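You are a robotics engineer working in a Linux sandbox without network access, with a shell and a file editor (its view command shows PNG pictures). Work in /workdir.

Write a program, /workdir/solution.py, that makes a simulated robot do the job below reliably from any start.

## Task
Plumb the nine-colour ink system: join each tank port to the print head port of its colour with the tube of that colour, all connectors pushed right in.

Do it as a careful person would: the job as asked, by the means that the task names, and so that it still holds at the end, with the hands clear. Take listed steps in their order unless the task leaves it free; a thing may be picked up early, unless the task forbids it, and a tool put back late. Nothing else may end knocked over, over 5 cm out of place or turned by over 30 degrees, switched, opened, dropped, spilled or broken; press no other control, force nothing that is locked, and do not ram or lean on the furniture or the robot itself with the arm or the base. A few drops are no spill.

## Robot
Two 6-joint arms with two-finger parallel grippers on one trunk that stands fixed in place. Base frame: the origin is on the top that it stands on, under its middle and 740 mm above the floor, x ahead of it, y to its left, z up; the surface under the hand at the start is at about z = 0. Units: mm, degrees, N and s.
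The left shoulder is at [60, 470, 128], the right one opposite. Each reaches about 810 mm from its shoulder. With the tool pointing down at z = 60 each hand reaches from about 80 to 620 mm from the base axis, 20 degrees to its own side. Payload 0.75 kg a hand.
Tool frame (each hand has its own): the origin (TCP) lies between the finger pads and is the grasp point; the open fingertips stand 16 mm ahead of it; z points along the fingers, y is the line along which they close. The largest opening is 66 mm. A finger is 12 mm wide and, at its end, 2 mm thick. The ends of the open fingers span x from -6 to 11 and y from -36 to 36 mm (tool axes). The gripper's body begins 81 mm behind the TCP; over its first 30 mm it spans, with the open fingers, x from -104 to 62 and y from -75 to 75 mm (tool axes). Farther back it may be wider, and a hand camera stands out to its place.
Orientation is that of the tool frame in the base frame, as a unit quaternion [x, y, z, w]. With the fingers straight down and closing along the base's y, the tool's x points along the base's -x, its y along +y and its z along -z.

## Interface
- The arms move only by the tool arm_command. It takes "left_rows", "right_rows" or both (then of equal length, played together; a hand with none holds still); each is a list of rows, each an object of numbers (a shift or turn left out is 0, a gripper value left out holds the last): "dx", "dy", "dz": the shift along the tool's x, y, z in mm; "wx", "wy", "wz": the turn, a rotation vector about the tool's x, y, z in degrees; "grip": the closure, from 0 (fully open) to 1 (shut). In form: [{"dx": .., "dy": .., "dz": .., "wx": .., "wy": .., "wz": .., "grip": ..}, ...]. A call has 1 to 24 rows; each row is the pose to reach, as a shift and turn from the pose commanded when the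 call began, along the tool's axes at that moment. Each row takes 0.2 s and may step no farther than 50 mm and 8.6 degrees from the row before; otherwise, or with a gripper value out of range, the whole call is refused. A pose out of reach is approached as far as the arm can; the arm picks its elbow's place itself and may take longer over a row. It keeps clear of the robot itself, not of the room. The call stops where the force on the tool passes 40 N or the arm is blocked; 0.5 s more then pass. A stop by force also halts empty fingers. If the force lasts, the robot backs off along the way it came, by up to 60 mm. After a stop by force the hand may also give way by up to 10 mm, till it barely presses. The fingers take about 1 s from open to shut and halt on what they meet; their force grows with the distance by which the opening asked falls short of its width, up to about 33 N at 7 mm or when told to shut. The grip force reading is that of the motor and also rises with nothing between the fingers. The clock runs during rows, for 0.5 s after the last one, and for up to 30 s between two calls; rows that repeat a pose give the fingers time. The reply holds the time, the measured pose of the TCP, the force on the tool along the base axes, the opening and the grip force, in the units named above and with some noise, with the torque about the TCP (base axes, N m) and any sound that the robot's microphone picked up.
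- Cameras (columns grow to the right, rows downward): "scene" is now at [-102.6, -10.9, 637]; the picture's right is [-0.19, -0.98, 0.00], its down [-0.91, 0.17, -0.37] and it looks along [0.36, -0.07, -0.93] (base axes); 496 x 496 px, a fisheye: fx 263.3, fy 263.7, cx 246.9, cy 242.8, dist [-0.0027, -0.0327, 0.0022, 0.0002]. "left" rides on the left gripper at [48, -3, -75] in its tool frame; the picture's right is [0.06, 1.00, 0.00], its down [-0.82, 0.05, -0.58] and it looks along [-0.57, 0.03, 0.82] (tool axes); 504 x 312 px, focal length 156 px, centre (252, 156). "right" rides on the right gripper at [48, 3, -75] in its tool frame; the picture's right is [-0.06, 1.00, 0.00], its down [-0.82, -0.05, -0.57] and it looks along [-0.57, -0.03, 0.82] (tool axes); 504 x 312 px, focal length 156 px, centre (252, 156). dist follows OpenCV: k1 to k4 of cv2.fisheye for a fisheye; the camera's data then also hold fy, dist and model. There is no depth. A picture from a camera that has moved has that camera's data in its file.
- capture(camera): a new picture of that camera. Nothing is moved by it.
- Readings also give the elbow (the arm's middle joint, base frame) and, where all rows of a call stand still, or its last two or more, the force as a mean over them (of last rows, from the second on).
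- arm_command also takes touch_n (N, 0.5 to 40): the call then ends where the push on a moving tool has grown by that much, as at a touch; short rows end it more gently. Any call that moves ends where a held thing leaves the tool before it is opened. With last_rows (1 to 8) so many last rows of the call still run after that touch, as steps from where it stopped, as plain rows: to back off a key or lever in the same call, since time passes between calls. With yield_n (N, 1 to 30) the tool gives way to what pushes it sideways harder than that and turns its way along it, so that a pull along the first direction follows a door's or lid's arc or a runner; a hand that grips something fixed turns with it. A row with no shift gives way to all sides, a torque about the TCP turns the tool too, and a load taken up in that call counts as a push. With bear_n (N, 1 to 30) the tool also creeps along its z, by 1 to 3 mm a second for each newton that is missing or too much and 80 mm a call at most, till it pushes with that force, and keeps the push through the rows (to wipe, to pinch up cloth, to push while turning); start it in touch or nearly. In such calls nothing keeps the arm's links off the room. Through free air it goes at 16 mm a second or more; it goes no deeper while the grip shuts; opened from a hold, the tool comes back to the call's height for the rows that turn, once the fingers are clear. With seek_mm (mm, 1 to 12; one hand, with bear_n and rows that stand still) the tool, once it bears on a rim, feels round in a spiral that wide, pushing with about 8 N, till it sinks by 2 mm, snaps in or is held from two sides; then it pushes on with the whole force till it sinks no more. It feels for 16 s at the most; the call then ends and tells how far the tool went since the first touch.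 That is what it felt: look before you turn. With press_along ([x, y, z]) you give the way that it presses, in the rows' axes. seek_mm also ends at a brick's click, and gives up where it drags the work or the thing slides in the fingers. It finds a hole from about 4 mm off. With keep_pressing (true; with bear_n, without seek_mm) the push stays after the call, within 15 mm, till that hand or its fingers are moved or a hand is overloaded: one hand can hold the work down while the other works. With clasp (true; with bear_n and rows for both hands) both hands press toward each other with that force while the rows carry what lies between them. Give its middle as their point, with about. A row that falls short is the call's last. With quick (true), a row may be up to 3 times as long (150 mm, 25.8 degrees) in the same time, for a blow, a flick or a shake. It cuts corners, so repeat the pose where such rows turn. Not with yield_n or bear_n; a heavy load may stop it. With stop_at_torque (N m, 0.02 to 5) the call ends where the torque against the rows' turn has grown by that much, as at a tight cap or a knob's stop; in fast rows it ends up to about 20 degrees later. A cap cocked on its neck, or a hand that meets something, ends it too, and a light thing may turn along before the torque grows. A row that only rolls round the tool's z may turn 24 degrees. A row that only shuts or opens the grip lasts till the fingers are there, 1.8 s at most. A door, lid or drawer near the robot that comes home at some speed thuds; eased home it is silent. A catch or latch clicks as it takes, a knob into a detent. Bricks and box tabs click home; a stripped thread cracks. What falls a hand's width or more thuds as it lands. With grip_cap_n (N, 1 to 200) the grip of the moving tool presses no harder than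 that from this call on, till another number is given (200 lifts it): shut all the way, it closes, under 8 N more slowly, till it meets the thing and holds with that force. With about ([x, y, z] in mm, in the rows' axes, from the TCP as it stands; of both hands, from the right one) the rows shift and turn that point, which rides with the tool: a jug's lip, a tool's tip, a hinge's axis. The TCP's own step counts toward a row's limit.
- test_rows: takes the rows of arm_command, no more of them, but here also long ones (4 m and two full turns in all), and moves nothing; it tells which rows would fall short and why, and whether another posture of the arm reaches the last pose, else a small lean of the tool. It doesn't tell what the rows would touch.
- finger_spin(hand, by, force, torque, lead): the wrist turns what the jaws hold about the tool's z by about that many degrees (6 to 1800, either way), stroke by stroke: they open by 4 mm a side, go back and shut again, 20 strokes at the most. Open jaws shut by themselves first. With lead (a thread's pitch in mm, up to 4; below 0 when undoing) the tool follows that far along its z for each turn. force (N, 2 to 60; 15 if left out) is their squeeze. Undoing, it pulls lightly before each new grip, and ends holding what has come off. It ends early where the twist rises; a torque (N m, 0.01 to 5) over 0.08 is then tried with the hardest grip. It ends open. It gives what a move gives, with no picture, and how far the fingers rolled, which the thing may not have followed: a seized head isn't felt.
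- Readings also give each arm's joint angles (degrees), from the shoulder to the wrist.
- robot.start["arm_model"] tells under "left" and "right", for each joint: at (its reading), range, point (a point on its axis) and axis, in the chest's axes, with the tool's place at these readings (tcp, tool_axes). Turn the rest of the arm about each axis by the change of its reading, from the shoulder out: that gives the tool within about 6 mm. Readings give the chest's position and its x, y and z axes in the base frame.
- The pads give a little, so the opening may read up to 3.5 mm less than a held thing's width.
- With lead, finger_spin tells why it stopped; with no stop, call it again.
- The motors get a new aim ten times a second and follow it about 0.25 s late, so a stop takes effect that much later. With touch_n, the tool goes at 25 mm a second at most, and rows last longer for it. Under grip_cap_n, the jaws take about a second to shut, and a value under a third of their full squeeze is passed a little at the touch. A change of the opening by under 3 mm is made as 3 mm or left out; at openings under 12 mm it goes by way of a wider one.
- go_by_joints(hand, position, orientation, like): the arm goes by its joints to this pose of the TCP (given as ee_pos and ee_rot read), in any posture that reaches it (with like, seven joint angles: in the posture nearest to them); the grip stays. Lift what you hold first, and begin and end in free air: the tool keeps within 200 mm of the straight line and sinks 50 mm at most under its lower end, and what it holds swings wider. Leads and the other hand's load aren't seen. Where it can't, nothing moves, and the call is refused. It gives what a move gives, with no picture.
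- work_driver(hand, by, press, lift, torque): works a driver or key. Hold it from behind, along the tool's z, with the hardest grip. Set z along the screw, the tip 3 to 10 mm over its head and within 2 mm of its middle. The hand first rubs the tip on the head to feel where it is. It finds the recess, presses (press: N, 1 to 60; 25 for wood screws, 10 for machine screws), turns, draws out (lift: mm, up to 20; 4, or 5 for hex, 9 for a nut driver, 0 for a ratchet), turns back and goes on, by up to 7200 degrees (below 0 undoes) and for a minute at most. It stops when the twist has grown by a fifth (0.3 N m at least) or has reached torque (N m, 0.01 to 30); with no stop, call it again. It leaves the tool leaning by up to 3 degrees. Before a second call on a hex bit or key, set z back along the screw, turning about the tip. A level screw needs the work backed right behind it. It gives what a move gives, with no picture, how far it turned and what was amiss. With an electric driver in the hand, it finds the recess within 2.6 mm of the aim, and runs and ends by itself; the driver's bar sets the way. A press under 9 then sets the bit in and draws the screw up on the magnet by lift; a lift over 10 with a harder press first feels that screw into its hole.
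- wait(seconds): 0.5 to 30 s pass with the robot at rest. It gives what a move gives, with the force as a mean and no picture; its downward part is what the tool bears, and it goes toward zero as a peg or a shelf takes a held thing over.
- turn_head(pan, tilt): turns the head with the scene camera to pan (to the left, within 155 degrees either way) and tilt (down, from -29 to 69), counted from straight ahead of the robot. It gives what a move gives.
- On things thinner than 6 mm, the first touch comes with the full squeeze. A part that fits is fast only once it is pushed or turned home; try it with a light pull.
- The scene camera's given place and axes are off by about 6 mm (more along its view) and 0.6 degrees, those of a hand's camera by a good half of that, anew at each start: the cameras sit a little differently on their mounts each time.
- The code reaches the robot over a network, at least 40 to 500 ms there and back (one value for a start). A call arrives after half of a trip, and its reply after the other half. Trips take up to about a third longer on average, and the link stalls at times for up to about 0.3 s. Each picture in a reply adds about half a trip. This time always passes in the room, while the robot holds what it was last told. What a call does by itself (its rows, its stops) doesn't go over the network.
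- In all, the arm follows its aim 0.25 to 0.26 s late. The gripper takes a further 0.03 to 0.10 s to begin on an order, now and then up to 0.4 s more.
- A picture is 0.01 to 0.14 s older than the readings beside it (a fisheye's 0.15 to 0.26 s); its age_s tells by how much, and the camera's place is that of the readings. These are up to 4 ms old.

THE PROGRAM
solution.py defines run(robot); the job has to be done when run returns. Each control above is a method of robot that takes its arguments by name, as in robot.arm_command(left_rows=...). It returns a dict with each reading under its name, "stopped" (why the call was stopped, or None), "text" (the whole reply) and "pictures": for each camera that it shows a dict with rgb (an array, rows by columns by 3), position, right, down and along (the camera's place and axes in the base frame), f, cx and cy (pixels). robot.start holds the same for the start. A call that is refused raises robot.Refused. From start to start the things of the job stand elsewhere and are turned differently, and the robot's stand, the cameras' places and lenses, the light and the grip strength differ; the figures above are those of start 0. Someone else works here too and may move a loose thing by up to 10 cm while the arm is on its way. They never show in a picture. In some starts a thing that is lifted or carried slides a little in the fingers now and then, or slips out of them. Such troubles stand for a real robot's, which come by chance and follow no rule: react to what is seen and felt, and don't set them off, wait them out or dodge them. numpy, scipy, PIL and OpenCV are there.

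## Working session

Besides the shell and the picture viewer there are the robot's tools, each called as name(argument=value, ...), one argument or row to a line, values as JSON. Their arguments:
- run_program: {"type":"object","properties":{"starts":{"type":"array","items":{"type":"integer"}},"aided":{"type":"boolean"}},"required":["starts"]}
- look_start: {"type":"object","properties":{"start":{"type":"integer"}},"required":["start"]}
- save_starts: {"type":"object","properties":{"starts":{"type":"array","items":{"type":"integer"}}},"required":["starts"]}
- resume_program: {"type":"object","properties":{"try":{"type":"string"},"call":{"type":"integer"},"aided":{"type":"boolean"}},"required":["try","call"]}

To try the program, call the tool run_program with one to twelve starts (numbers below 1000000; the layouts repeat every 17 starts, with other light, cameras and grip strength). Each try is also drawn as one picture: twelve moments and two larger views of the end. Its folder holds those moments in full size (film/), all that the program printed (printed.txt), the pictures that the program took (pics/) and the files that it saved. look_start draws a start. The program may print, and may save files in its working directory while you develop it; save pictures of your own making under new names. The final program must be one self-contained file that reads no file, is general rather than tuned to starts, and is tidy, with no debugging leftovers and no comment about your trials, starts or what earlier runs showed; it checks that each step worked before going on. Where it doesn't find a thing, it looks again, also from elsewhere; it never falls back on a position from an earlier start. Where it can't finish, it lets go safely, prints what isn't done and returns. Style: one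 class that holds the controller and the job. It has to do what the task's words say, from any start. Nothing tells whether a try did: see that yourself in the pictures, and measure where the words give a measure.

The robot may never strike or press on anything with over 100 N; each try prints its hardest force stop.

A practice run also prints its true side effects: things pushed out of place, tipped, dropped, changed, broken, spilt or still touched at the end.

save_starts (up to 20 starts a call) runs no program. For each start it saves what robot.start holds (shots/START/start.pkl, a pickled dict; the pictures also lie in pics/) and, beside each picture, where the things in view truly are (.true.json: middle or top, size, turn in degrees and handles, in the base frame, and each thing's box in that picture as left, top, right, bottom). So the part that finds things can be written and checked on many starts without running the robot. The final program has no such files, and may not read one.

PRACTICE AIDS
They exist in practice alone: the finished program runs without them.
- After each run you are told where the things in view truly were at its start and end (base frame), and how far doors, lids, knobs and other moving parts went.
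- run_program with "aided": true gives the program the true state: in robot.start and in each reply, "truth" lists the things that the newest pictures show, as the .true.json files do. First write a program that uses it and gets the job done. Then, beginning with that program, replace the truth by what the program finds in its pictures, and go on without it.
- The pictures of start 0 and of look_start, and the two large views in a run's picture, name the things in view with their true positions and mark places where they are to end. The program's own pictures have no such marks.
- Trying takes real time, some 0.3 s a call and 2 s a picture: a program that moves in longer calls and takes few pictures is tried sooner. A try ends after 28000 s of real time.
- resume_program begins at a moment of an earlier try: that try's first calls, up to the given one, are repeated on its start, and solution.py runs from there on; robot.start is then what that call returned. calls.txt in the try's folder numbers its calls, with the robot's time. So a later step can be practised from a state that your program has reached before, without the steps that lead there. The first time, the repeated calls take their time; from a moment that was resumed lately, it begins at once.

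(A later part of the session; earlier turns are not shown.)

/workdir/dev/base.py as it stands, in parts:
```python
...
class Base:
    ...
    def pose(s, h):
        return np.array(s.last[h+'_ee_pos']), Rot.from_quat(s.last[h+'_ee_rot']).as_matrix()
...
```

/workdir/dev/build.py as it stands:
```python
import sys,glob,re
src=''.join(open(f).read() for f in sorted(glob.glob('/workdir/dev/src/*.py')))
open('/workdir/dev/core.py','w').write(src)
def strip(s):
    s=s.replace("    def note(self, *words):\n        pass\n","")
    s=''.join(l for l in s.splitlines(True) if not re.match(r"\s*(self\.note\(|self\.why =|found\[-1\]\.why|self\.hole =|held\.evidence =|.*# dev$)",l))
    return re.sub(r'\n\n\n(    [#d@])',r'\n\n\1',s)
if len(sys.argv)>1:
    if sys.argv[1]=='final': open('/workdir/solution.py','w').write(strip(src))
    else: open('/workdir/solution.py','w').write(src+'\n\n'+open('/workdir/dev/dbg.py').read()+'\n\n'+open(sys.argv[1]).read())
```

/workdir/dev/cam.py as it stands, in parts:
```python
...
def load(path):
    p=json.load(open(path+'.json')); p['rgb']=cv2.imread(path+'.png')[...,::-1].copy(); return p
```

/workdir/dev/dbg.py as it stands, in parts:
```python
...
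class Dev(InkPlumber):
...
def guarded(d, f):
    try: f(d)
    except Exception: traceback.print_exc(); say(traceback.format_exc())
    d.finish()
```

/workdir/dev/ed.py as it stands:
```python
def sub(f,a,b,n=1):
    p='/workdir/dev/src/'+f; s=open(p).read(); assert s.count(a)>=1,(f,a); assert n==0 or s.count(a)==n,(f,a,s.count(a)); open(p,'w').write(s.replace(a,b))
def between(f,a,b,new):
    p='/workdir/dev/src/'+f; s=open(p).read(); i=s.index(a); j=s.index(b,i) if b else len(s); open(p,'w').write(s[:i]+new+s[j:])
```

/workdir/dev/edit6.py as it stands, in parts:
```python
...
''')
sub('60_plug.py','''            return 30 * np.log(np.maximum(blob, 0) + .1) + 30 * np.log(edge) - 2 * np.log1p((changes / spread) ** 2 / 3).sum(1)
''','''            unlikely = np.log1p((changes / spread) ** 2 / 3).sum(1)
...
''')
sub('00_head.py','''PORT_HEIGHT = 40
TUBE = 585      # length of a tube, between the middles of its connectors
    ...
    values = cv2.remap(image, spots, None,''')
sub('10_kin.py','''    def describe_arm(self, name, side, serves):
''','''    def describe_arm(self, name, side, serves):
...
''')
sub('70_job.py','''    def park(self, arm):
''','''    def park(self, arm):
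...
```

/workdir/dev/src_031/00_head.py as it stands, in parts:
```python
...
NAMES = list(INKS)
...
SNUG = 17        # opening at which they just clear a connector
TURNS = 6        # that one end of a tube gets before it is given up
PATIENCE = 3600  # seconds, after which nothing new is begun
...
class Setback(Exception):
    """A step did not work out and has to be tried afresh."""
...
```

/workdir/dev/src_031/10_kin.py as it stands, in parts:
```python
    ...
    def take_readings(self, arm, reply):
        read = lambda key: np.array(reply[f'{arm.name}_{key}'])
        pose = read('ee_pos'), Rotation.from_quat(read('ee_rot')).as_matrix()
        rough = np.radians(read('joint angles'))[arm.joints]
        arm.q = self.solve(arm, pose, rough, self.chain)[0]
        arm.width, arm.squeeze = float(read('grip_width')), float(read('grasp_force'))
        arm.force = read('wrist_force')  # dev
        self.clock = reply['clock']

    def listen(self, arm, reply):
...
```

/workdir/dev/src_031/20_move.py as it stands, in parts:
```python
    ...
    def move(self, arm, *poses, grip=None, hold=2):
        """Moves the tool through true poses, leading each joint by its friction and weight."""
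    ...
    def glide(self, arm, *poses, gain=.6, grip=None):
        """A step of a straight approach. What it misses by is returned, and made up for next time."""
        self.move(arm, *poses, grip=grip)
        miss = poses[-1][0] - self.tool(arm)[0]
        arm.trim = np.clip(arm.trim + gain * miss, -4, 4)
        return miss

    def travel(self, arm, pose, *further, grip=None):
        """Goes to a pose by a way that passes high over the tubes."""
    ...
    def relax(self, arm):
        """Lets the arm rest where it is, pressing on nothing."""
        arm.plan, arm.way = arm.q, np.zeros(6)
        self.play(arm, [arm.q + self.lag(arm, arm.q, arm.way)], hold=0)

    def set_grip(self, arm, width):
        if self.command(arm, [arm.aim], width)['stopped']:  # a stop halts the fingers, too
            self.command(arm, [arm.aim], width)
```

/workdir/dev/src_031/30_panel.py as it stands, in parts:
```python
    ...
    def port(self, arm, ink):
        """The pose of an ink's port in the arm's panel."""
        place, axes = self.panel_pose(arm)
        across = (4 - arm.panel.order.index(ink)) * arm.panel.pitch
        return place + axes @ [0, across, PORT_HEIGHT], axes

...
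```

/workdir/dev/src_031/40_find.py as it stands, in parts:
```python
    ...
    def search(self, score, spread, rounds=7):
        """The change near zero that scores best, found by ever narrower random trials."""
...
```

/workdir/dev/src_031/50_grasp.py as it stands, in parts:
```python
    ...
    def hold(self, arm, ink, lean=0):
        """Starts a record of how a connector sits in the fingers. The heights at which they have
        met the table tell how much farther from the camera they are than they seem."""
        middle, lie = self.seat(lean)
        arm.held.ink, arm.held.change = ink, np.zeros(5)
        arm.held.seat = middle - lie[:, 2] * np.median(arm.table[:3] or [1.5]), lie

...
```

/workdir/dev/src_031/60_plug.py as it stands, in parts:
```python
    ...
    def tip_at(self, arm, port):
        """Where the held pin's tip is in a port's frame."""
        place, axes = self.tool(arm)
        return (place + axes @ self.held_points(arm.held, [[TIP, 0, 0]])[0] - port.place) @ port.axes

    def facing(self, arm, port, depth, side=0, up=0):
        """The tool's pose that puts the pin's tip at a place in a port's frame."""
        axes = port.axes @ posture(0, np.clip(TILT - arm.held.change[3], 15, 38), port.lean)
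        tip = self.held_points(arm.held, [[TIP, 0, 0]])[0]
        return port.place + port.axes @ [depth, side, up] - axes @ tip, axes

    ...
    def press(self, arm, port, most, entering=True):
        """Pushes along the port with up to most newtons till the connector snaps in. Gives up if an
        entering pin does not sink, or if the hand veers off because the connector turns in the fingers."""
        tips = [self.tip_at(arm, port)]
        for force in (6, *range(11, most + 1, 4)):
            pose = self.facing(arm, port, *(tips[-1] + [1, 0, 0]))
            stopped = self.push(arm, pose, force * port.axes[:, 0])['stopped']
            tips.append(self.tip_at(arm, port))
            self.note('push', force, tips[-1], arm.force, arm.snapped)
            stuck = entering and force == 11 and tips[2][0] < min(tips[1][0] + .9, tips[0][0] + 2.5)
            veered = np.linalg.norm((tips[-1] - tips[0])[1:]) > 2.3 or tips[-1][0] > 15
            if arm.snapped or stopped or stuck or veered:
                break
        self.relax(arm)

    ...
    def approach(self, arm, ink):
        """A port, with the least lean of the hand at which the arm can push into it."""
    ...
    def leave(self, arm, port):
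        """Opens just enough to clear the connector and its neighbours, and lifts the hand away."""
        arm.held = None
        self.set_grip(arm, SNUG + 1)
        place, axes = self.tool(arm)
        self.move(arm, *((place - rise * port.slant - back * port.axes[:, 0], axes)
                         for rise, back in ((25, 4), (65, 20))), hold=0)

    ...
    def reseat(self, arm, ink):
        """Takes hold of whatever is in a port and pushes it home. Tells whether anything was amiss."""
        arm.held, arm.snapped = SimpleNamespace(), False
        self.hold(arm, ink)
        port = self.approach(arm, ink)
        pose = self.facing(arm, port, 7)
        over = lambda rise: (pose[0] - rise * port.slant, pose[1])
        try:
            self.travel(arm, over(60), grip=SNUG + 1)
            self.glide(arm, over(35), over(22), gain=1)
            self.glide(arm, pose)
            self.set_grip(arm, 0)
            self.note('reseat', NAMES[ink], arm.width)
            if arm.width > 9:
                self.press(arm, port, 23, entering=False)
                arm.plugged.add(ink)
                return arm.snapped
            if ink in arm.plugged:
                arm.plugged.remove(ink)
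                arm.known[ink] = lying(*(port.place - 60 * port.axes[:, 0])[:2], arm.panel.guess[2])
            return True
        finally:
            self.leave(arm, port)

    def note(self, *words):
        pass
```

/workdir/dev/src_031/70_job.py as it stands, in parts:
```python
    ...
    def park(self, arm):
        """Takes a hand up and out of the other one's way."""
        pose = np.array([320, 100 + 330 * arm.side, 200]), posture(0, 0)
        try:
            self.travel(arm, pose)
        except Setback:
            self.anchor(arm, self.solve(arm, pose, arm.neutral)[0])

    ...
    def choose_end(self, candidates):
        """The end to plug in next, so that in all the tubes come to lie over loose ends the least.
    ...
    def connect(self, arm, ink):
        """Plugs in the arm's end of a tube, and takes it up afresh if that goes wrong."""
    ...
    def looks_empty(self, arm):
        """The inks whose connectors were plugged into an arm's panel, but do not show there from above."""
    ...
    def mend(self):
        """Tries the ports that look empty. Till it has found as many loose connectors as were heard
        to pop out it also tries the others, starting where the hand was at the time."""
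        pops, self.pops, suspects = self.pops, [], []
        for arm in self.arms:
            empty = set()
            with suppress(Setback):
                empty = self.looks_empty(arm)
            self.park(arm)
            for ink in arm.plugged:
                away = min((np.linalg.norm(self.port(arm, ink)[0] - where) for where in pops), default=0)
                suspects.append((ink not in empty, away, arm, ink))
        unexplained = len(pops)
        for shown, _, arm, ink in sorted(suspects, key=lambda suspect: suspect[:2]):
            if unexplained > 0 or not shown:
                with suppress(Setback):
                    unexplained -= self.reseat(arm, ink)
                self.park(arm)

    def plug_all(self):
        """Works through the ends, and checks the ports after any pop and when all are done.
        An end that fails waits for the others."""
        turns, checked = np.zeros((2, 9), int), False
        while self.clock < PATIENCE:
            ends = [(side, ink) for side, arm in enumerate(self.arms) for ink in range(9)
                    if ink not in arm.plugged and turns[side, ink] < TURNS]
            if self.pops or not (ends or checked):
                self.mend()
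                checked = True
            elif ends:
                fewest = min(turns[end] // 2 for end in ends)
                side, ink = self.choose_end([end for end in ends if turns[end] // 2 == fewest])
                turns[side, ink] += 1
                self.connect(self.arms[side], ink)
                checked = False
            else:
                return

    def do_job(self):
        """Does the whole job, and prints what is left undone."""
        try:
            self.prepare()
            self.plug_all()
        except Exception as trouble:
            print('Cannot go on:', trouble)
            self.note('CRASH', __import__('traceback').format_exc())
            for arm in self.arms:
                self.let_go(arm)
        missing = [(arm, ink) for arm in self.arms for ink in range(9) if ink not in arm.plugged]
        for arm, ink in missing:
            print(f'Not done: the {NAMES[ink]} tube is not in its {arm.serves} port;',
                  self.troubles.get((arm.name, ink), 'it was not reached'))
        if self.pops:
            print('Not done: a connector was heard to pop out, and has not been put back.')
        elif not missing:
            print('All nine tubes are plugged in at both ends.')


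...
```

View /workdir/pics/b.png

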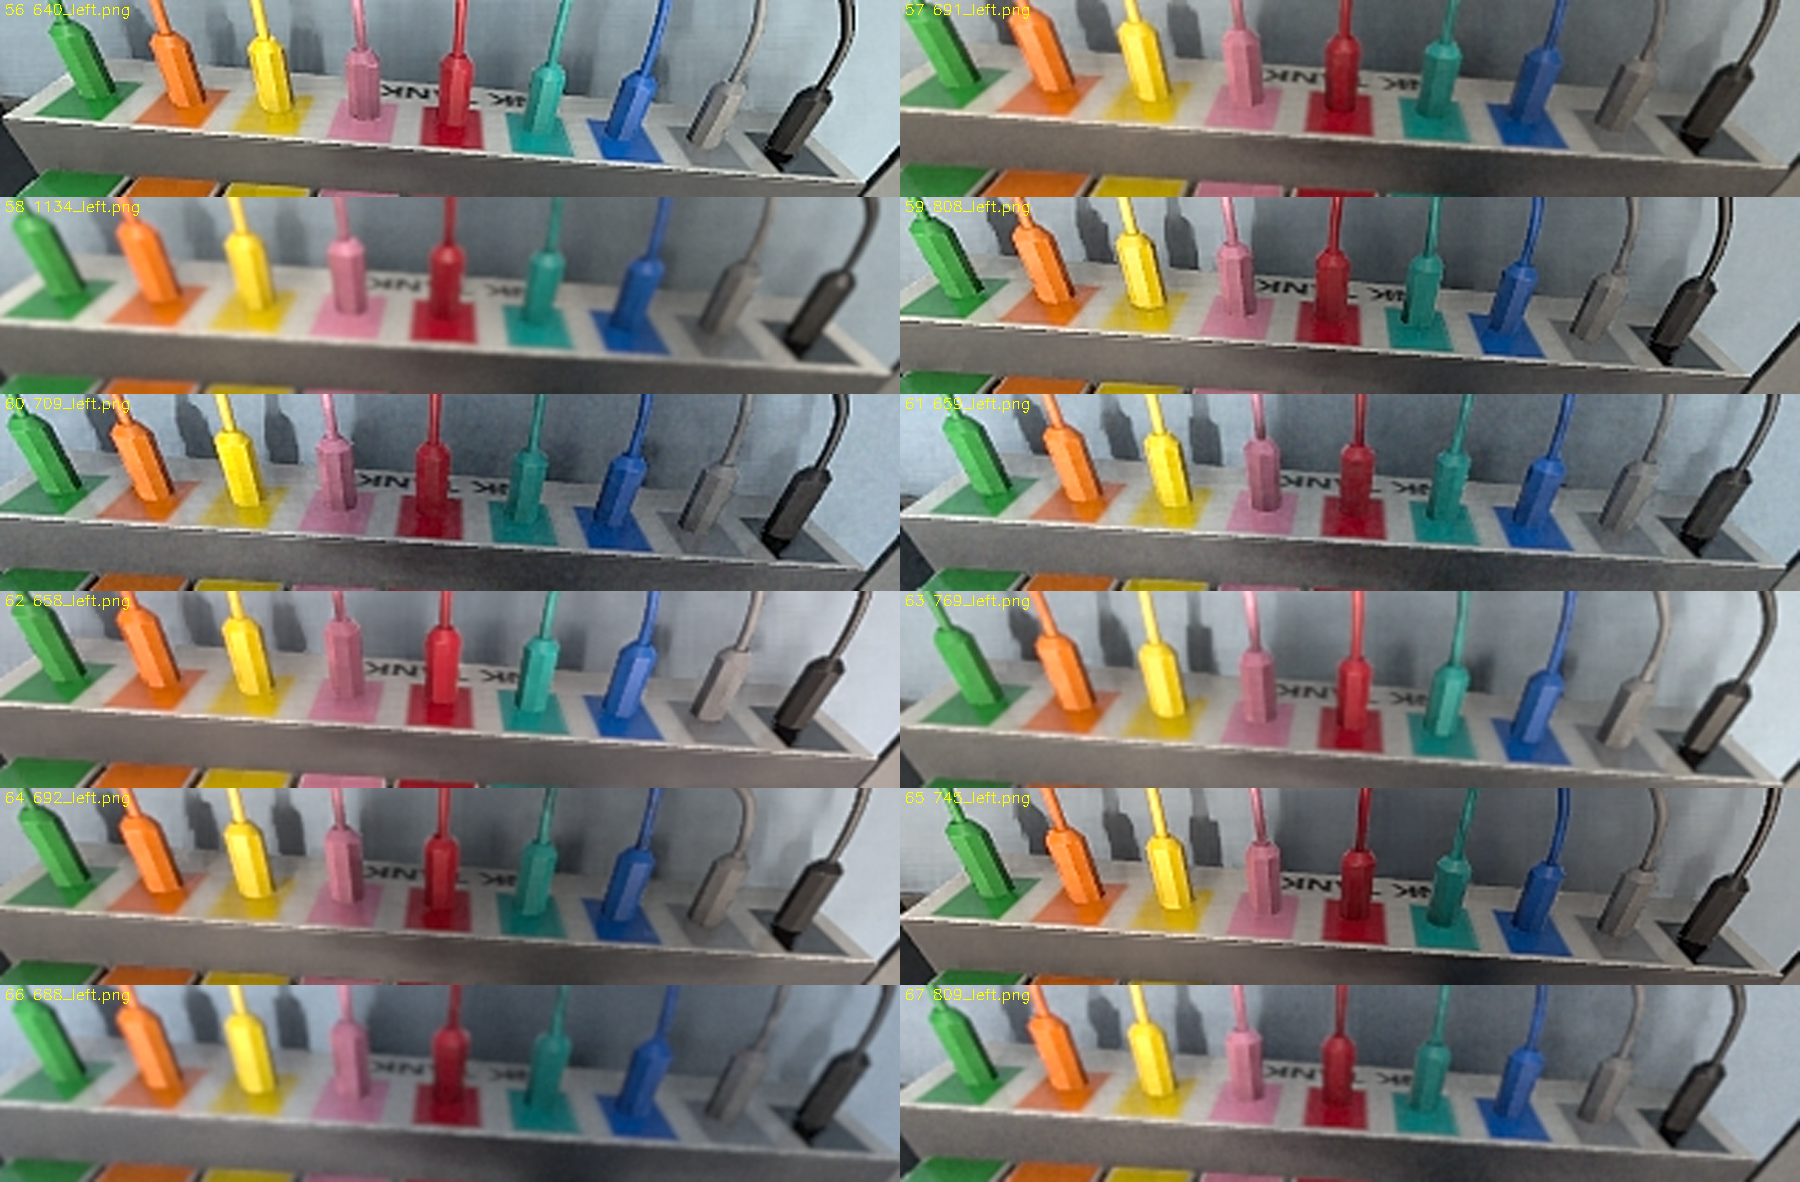

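View /workdir/pics/a.png

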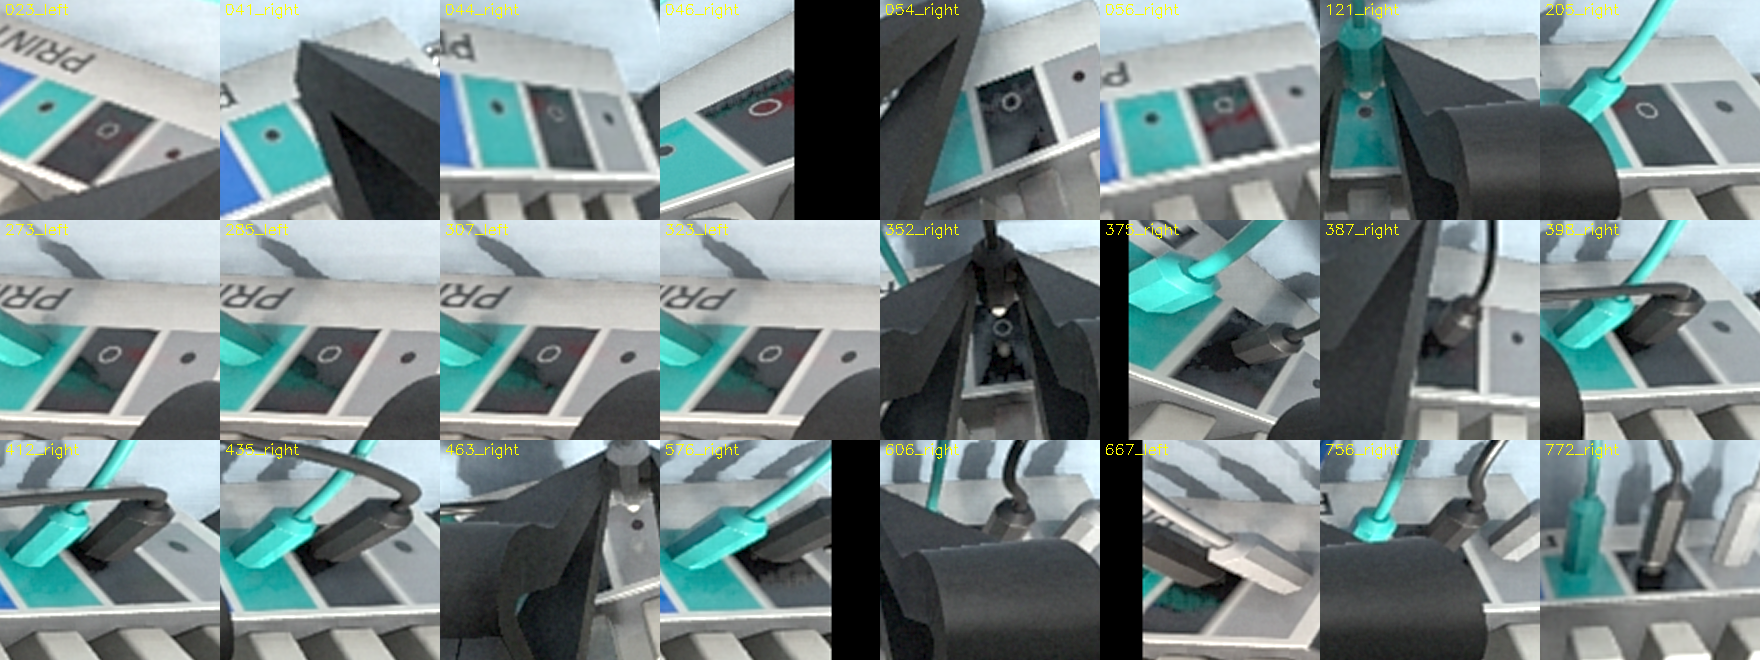

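```bash
cd /workdir/dev; python3 - <<'E'
import glob,re,numpy as np
M=[];W=[]
for r in sorted(glob.glob('/workdir/runs/029_start*')):
    L=open(r+'/notes.txt').read().split('\n'); c=0
    for i,l in enumerate(L):
        if re.match(r'> \d+ reseat',l):
            c+=1
            if c>60: break
            j=i
            while ' err ' not in L[j]: j-=1
            e=np.array(re.search(r'err \[([^\]]*)\]',L[j]).group(1).split(),float); M.append(e); W.append(float(l.split()[-1]))
M=np.array(M);W=np.array(W);n=np.linalg.norm(M,axis=1)
print(len(M),np.percentile(n,[50,90,99,100]),np.percentile(W[W>9],[0,1,50,99,100]))
print([(round(a,1),w) for a,w in zip(n,W) if w<9 or a>3])
E
cat > edit7.py <<'E'
from ed import *
between('70_job.py','    def plug_all(','    def do_job(','''    def press_all(self):
        """Gives each connector a last firm push, as a tug on its tube may have drawn it out a little."""
        for arm in self.arms:
            for ink in filter(arm.plugged.__contains__, arm.panel.order):
                for _ in range(3):
                    with suppress(Setback):
                        self.reseat(arm, ink)
                        break
            self.park(arm)

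    def plug_all(self):
        """Works through the ends, till all are in and have stayed in. One that fails waits for the others."""
        turns, pressed = np.zeros((2, 9), int), False
        while self.clock < PATIENCE:
            ends = [(side, ink) for side, arm in enumerate(self.arms) for ink in range(9)
                    if ink not in arm.plugged and turns[side, ink] < TURNS]
            if self.pops:
                self.mend()
            elif ends:
                fewest = min(turns[end] // 2 for end in ends)
                side, ink = self.choose_end([end for end in ends if turns[end] // 2 == fewest])
                turns[side, ink] += 1
                self.connect(self.arms[side], ink)
                pressed = False
            elif not pressed:
                self.press_all()
                pressed = True
            else:
                return

''')
sub('70_job.py','for ink in filter(arm.plugged.__contains__, arm.panel.order):','for ink in sorted(arm.plugged, key=arm.panel.order.index):')
sub('70_job.py','''                away = min((np.linalg.norm(self.port(arm, ink)[0] - where) for where in pops), default=0)
''','''                away = np.linalg.norm(self.port(arm, ink)[0] - pops, axis=1).min()
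''')
sub('60_plug.py','''            self.glide(arm, pose)
            self.set_grip(arm, 0)
''','''            if np.linalg.norm(self.glide(arm, pose)) > 6:
                raise Setback('the fingers cannot get down to its port')
            self.set_grip(arm, 0)
''')
E
python3 edit7.py
cat > t48.py <<'E'
def truth(d, tag):
    for arm in d.arms:
        d.looks_empty(arm); d.park(arm)
        T = [t for t in d.kept[-1]['truth'] if 'connector' in t['name']]
        T = [(t['name'].split()[0], t.get('middle') or t.get('top')) for t in T]
        print(tag, arm.name, sorted((n, m[0]) for n, m in T if m[2] > 30 and (m[1] > 100) == (arm.side > 0)))
def pull(d, arm, ink, by):
    arm.held = SimpleNamespace(); d.hold(arm, ink); port = d.approach(arm, ink); pose = d.facing(arm, port, 7)
    over = lambda rise: (pose[0] - rise * port.slant, pose[1])
    d.travel(arm, over(60), grip=SNUG + 1); d.glide(arm, over(35), over(22), gain=1); d.glide(arm, pose); d.set_grip(arm, 0)
    tip = d.tip_at(arm, port); d.move(arm, d.facing(arm, port, *(tip - [by, 0, 0]))); d.relax(arm); d.leave(arm, port)
def job(d):
    for arm in d.arms: d.take_readings(arm, d.robot.start); arm.plan = arm.q; arm.held = None
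    d.left.plugged |= {NAMES.index('teal')}; d.right.plugged -= {NAMES.index('blue')}
    d.pops = []
    d.stage = 'x'; d.note('===== left press t 0')
    d.looks_empty(d.left); print(str(d.kept[-1]['truth'])[:500])
    truth(d, 'before')
    for arm in d.arms:
        for name, by in (('black', 7), ('red', 8), ('green', 6)): pull(d, arm, NAMES.index(name), by)
        d.park(arm)
    truth(d, 'pulled'); print('pops', len(d.pops))
    d.press_all()
    truth(d, 'after'); print('pops', len(d.pops))
def run(robot): guarded(Dev(robot, '029_start48/state571.pkl'), job)
E
python3 build.py t48.py; python3 -c "
import json;print(str(json.load(open(__import__('glob').glob('/workdir/shots/0/pics/*scene*.true.json')[0])))[:600])"
```

```text
334 [1.38200855 2.917696   5.40780727 7.03846574] [11.7 11.7 11.9 12.6 12.7]
[(np.float64(4.1), np.float64(12.5)), (np.float64(4.5), np.float64(12.0)), (np.float64(0.6), np.float64(0.0)), (np.float64(5.1), np.float64(12.6)), (np.float64(5.0), np.float64(11.9)), (np.float64(4.6), np.float64(12.0)), (np.float64(5.0), np.float64(11.9)), (np.float64(5.3), np.float64(11.8)), (np.float64(4.3), np.float64(11.8)), (np.float64(3.7), np.float64(11.9)), (np.float64(3.8), np.float64(11.8)), (np.float64(1.4), np.float64(0.0)), (np.float64(1.2), np.float64(0.0)), (np.float64(1.3), np.float64(0.0)), (np.float64(3.7), np.float64(0.0)), (np.float64(3.5), np.float64(12.2)), (np.float64(1.0), np.float64(0.0)), (np.float64(4.3), np.float64(11.8)), (np.float64(5.3), np.float64(12.2)), (np.float64(3.6), np.float64(11.8)), (np.float64(3.9), np.float64(11.8)), (np.float64(7.0), np.float64(12.2)), (np.float64(4.9), np.float64(11.8)), (np.float64(3.0), np.float64(11.8)), (np.float64(4.0), np.float64(11.8)), (np.float64(5.4), np.float64(11.8)), (np.float64(3.6), np.float64(11.8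)), (np.float64(3.3), np.float64(11.8)), (np.float64(4.9), np.float64(12.2)), (np.float64(3.5), np.float64(11.8)), (np.float64(7.0), np.float64(11.8)), (np.float64(3.0), np.float64(11.8)), (np.float64(2.0), np.float64(0.0)), (np.float64(2.0), np.float64(0.0)), (np.float64(3.6), np.float64(0.0)), (np.float64(1.5), np.float64(0.0)), (np.float64(0.6), np.float64(0.0)), (np.float64(5.9), np.float64(11.8)), (np.float64(3.2), np.float64(12.0)), (np.float64(4.7), np.float64(12.0))]
{'time_s': 0.0, 'things': [{'name': 'yellow ink tube', 'centre': [183.0, 65.0, 3.0], 'corners': [[214.0, -209.0, 6.0], [152.0, 339.0, 6.0], [152.0, 339.0, 6.0], [214.0, -209.0, 6.0]], 'top_z': 7.0, 'box': [103, 206, 297, 264]}, {'name': 'yellow tube connector', 'centre': [150.0, 356.0, 6.0], 'size': [14.0, 14.0, 36.0], 'yaw': 6.0, 'tilt': 90, 'foot_top_z': [-3.0, 16.0], 'box': [93, 259, 104, 267]}, {'name': 'yellow tube connector', 'centre': [215.0, -226.0, 6.0], 'size': [14.0, 14.0, 36.0], 'yaw': 6.0, 'tilt': 90, 'foot_top_z': [-3.0, 16.0], 'box': [296, 202, 309, 209]}, {'name': 'blue ink tub
```

```bash
cd /workdir/dev; sed -i "s/self.glide(arm, pose)) > 6/self.glide(arm, pose)) > 9/" src/60_plug.py; sed -i "s/t.get('middle') or t.get('top')/t['centre']/" t48.py; python3 build.py t48.py
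```

```text
(no output)
```

resume_program(
  try="029_start48",
  call=551,
  aided=true,
)

```text
start 48: the program ran to its end; ended at 1086 s after 242 calls; force stops 0; side effects: none; picture: runs/032_start48/film.png
truly, at the start (base frame, mm): yellow ink tube middle [224.0, 32.0, 3.0]; yellow tube connector middle [293.0, -252.0, 6.0], turned 12.0 degrees; blue ink tube middle [182.0, 142.0, 3.0]; blue tube connector middle [178.0, -151.0, 7.0], turned 0.0 degrees; orange ink tube middle [236.0, 121.0, 4.0]; orange tube connector middle [255.0, 410.0, 6.0], turned -1.0 degrees; orange tube connector middle [136.0, -138.0, 7.0], turned -56.0 degrees; black ink tube middle [308.0, 172.0, 3.0]; black tube connector middle [304.0, 465.0, 6.0], turned 1.0 degrees; black tube connector middle [311.0, -121.0, 6.0], turned 1.0 degrees; pink ink tube middle [346.0, 34.0, 3.0]; pink tube connector middle [320.0, 326.0, 6.0], turned 6.0 degrees; pink tube connector middle [384.0, -256.0, 6.0], turned 6.0 degrees; green ink tube middle [376.0, 85.0, 3.0]; green tube connector middle [348.0, 372.0, 6.0], turned 10.0 degrees; green tube connector middle [350.0, -204.0, 7.0], turned -7.0 degrees
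truly, at the end (base frame, mm): yellow ink tube middle [368.0, 89.0, 18.0]; yellow tube connector middle [488.0, 219.0, 40.0], turned -90.0 degrees; blue ink tube middle [317.0, 223.0, 7.0]; blue tube connector middle [448.0, 373.0, 28.0], turned -102.0 degrees; blue tube connector middle [211.0, -17.0, 7.0], turned 137.0 degrees; orange ink tube middle [304.0, 176.0, 6.0]; orange tube connector middle [191.0, -72.0, 6.0], turned -50.0 degrees; black ink tube middle [386.0, 228.0, 21.0]; black tube connector middle [488.0, 447.0, 40.0], turned -85.0 degrees; pink ink tube middle [384.0, 49.0, 16.0]; pink tube connector middle [488.0, 257.0, 40.0], turned -90.0 degrees; green ink tube middle [377.0, 42.0, 16.0]; green tube connector middle [488.0, 143.0, 40.0], turned -90.0 degrees; grey ink tube middle [396.0, 186.0, 14.0]; grey tube connector middle [488.0, 409.0, 40.0], turned -90.0 degrees; grey tube connector middle [488.0, 40.0, 40.0], turned 93.0 degrees
[{'name': 'yellow ink tube', 'centre': [368.0, 89.0, 18.0], 'corners': [[471.0, -79.0, 40.0], [470.0, 219.0, 40.0], [356.0, 237.0, 23.0], [341.0, -32.0, 8.0]], 'top_z': 41.0}, {'name': 'yellow tube connector', 'centre': [487.0, 219.0, 40.0], 'size': [14.0, 14.0, 36.0], 'yaw': -92.0, 'tilt': 89, 'foot_top_z': [31.0, 50.0]}, {'name': 'blue ink tube', 'centre': [317.0, 222.0, 7.0], 'corners': [[431.0, 377.0, 29.0], [310.0, 377.0, 7.0], [222.0, -3.0, 6.0], [222.0, -3.0, 6.0]], 'top_z': 29.0}, {'name
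before left [('black', 487.0), ('green', 488.0), ('grey', 488.0), ('pink', 488.0), ('yellow', 487.0)]
before right [('black', 488.0), ('pink', 488.0), ('yellow', 488.0)]
pulled left [('black', 485.0), ('green', 485.0), ('pink', 488.0), ('yellow', 487.0)]
pulled right [('black', 484.0), ('pink', 488.0), ('yellow', 488.0)]
pops 0
after left [('black', 488.0), ('green', 488.0), ('pink', 488.0), ('yellow', 488.0)]
after right [('black', 488.0), ('pink', 488.0), ('yellow', 488.0)]
pops 0
```

```bash
cd /workdir/dev; python3 s.py '032_start*' full | sed 's/sees[^:]*ora//g' | cut -c1-900; grep -E '^> [0-9]+ push 23' ../runs/032_start48/notes.txt | cut -c1-100; python3 build.py final; awk 'length>110{print FNR": "length": "$0}' ../solution.py; python3 lint.py | grep -v 'no doc'; cp ../solution.py final_033.py; diff final_031.py final_033.py
```

```text
## 032_start48 done 0 clean 0 shows  
571 L press 574: 576: 580: 633: 636: 641:reseat black 12.0 p11:7.1 653:reseat grey 12.5 p11:4.1 665:reseat teal 12.0 p11:5.9 677:reseat red 12.0 p11:7.3 689:reseat pink 12.0 p11:6.2 701:reseat yellow 12.0 p11:7.3 713:reseat green 12.0 p11:6.3 726:reseat grey 12.2 p11:6.6 738:reseat black 12.0 p11:10.6 750:reseat teal 12.2 p11:7.1 762:reseat yellow 12.0 p11:8.5 774:reseat red 12.2 p11:6.3 786:reseat green 12.0 p11:6. 798:reseat pink 12.0 p11:6.1 809: 812:
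> 646 push 23 [ 8.  -0.4 -0.6] [-31.2   0.1   7.4] False
> 658 push 23 [ 5.  -0.5 -1.5] [-25.8   0.3   5.4] False
> 670 push 23 [ 6.2 -0.5 -0.4] [-27.9   1.1   9.1] False
> 682 push 23 [12.7 -0.2  0.8] [-29.3   1.3   3.9] False
> 694 push 23 [ 6.5 -0.3  0. ] [-32.2   3.    3.3] False
> 706 push 23 [ 7.6 -0.2  0.2] [-31.2   3.    7.1] False
> 718 push 23 [ 8.4 -0.1  0.7] [-32.9   6.2   5.5] False
> 731 push 23 [ 6.8  0.6 -0.2] [-27.4  -4.    7.8] False
> 743 push 23 [10.6  0.1  1.8] [-32.4 -11.8   2.6] False
> 755 push 23 [ 7.5  0.1 -0.5] [-24.8  -1.    5.3] False
> 767 push 23 [ 8.6 -0.  -1.3] [-29.   -1.9   8.3] False
> 779 push 23 [ 8.   0.2 -0.2] [-30.2  -3.4   4.3] False
> 791 push 23 [ 6.5  0.  -2.6] [-28.1  -0.1   9.6] False
> 803 push 23 [ 6.3 -0.  -1.1] [-29.4  -2.    9.8] False
unused run
unused __init__
1277c1277,1278
<             self.glide(arm, pose)
---
>             if np.linalg.norm(self.glide(arm, pose)) > 9:
>                 raise Setback('the fingers cannot get down to its port')
1431c1432
<                 away = min((np.linalg.norm(self.port(arm, ink)[0] - where) for where in pops), default=0)
---
>                 away = np.linalg.norm(self.port(arm, ink)[0] - pops, axis=1).min()
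1439a1441,1450
>     def press_all(self):
>         """Gives each connector a last firm push, as a tug on its tube may have drawn it out a little."""
>         for arm in self.arms:
>             for ink in sorted(arm.plugged, key=arm.panel.order.index):
>                 for _ in range(3):
>                     with suppress(Setback):
>                         self.reseat(arm, ink)
>                         break
>             self.park(arm)
> 
1441,1443c1452,1453
<         """Works through the ends, and checks the ports after any pop and when all are done.
<         An end that fails waits for the others."""
<         turns, checked = np.zeros((2, 9), int), False
---
>         """Works through the ends, till all are in and have stayed in. One that fails waits for the others."""
>         turns, pressed = np.zeros((2, 9), int), False
1447c1457
<             if self.pops or not (ends or checked):
---
>             if self.pops:
1449d1458
<                 checked = True
1455c1464,1467
<                 checked = False
---
>                 pressed = False
>             elif not pressed:
>                 self.press_all()
>                 pressed = True
```

```bash
cd /workdir/dev; for x in "47 981 990" "47 1116 1125" "51 1059 1067"; do set -- $x; awk -v a=$2 -v b=$3 '/^> /{ if ($2>=a && $2<=b) print }' ../runs/029_start$1/notes.txt | cut -c1-330; echo; done
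python3 - <<'E'
import glob,re,numpy as np,collections
S=collections.defaultdict(list);R=collections.defaultdict(list)
for r in sorted(glob.glob('/workdir/runs/02[89]_start*')):
    res=False
    for l in open(r+'/notes.txt'):
        if not l.startswith('> '): continue
        w=l.split()
        if w[2]=='reseat': res=True
        if w[2]=='tap': res=False
        if w[2]=='push':
            F=np.array(re.findall(r'\[([^\]]*)\]',l)[1].split(),float)
            if res: R[int(w[3])].append(np.linalg.norm(F))
            elif w[-1]=='True': S[int(w[3])].append(np.linalg.norm(F))
for n,D in (('snap',S),('reseat',R)):
    for k in sorted(D): print(n,k,len(D[k]),np.percentile(D[k],[5,50,95,100]).round(1))
E
```

```text
> 981 reseat grey 12.0
> 982 push 6 [ 9.1  1.1 -0.2] [-19.5 -16.6   1.5] False
> 983 push 11 [10.5  1.  -0.1] [-24.7 -15.2   0.7] False
> 984 push 15 [10.5  1.  -0.1] [-29.9 -15.4   2.2] False
> 985 push 19 [10.6  1.1 -0. ] [-32.4 -13.1   3.6] False
> 986 TEXT stopped in row 4 (right hand): the force on the tool passed its limit at 40 N (the readings are from after the stop); the commanded pose is now the measured one
> 986 push 23 [10.7  0.8 -0.1] [-2.8 -4.8 -0.7] False
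> 988 pull [10.7  0.8 -0. ] [8.2 0.  0.1] [19.1 21.6 -2.5]

> 1116 reseat black 11.9
> 1117 push 6 [ 6.4  0.7 -4.6] [-15.1 -11.6   2. ] False
> 1118 push 11 [ 8.   0.5 -4.4] [-19.3  -9.2   1.2] False
> 1119 push 15 [ 8.1  0.9 -4.5] [-26.9 -11.9   0.7] False
> 1120 push 19 [ 8.   1.  -4.4] [-31.9 -11.4   2.2] False
> 1121 TEXT stopped in row 3 (right hand): the force on the tool passed its limit at 40 N (the readings are from after the stop); the commanded pose is now the measured one
> 1121 push 23 [ 8.1  0.9 -4.6] [-2.  -3.2  0.2] False
> 1123 pull [ 8.1  0.9 -4.6] [ 1.8  0.6 -4.5] [11.7 13.5 -1. ]
> 1124 TEXT heard: pop

> 1059 reseat grey 11.8
> 1060 push 6 [ 8.9  1.6 -1.1] [-5.6  0.6  3.7] False
> 1061 push 11 [10.8  1.7 -1.1] [-22.2 -12.8  -0.3] False
> 1062 push 15 [10.9  2.  -1.2] [-30.  -15.6   1.1] False
> 1063 TEXT stopped in row 3 (right hand): the force on the tool passed its limit at 40 N (the readings are from after the stop); the commanded pose is now the measured one
> 1063 push 19 [10.8  1.5 -1.1] [-3.5 -5.7 -0.3] False
> 1065 pull [10.8  1.5 -1.1] [10.3  1.1 -1. ] [17.4 17.7  0.1]

snap 11 1 [17.9 17.9 17.9 17.9]
snap 15 181 [13.8 15.5 22.7 32.3]
snap 19 389 [15.5 23.  29.4 32.5]
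snap 23 20 [21.3 25.8 31.8 32.7]
snap 27 2 [26.2 31.1 36.  36.5]
snap 31 2 [30.1 30.9 31.7 31.8]
reseat 6 490 [ 8.5 12.2 20.9 30.9]
reseat 11 486 [11.1 16.6 26.  35.9]
reseat 15 156 [16.6 22.9 32.1 35.3]
reseat 19 156 [20.9 28.5 34.7 38.7]
reseat 23 151 [22.7 31.9 36.4 38.9]
```

```bash
cd /workdir/dev; cat > edit8.py <<'E'
from ed import *
sub('10_kin.py','''        arm.force = read('wrist_force')  # dev
        self.clock = reply['clock']
''','''        arm.force, self.clock = read('wrist_force'), reply['clock']
''')
sub('60_plug.py','''            if arm.snapped or stopped or stuck or veered:
''','''            if arm.snapped or stopped or stuck or veered or np.linalg.norm(arm.force) > STRAIN:
''')
sub('00_head.py','''TURNS = 6 ''','''STRAIN = 32      # force reading beyond which a push is made no harder
TURNS = 6 ''')
E
python3 edit8.py; python3 build.py final; awk 'length>110{print FNR": "length": "$0}' ../solution.py; python3 lint.py | grep -v 'no doc'; diff final_033.py ../solution.py; cp ../solution.py final_033.py; cp -r src src_033
```

```text
unused run
unused __init__
38a39
> STRAIN = 32      # force reading beyond which a push is made no harder
183c184
<         self.clock = reply['clock']
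---
>         arm.force, self.clock = read('wrist_force'), reply['clock']
1203c1204
<             if arm.snapped or stopped or stuck or veered:
---
>             if arm.snapped or stopped or stuck or veered or np.linalg.norm(arm.force) > STRAIN:
```

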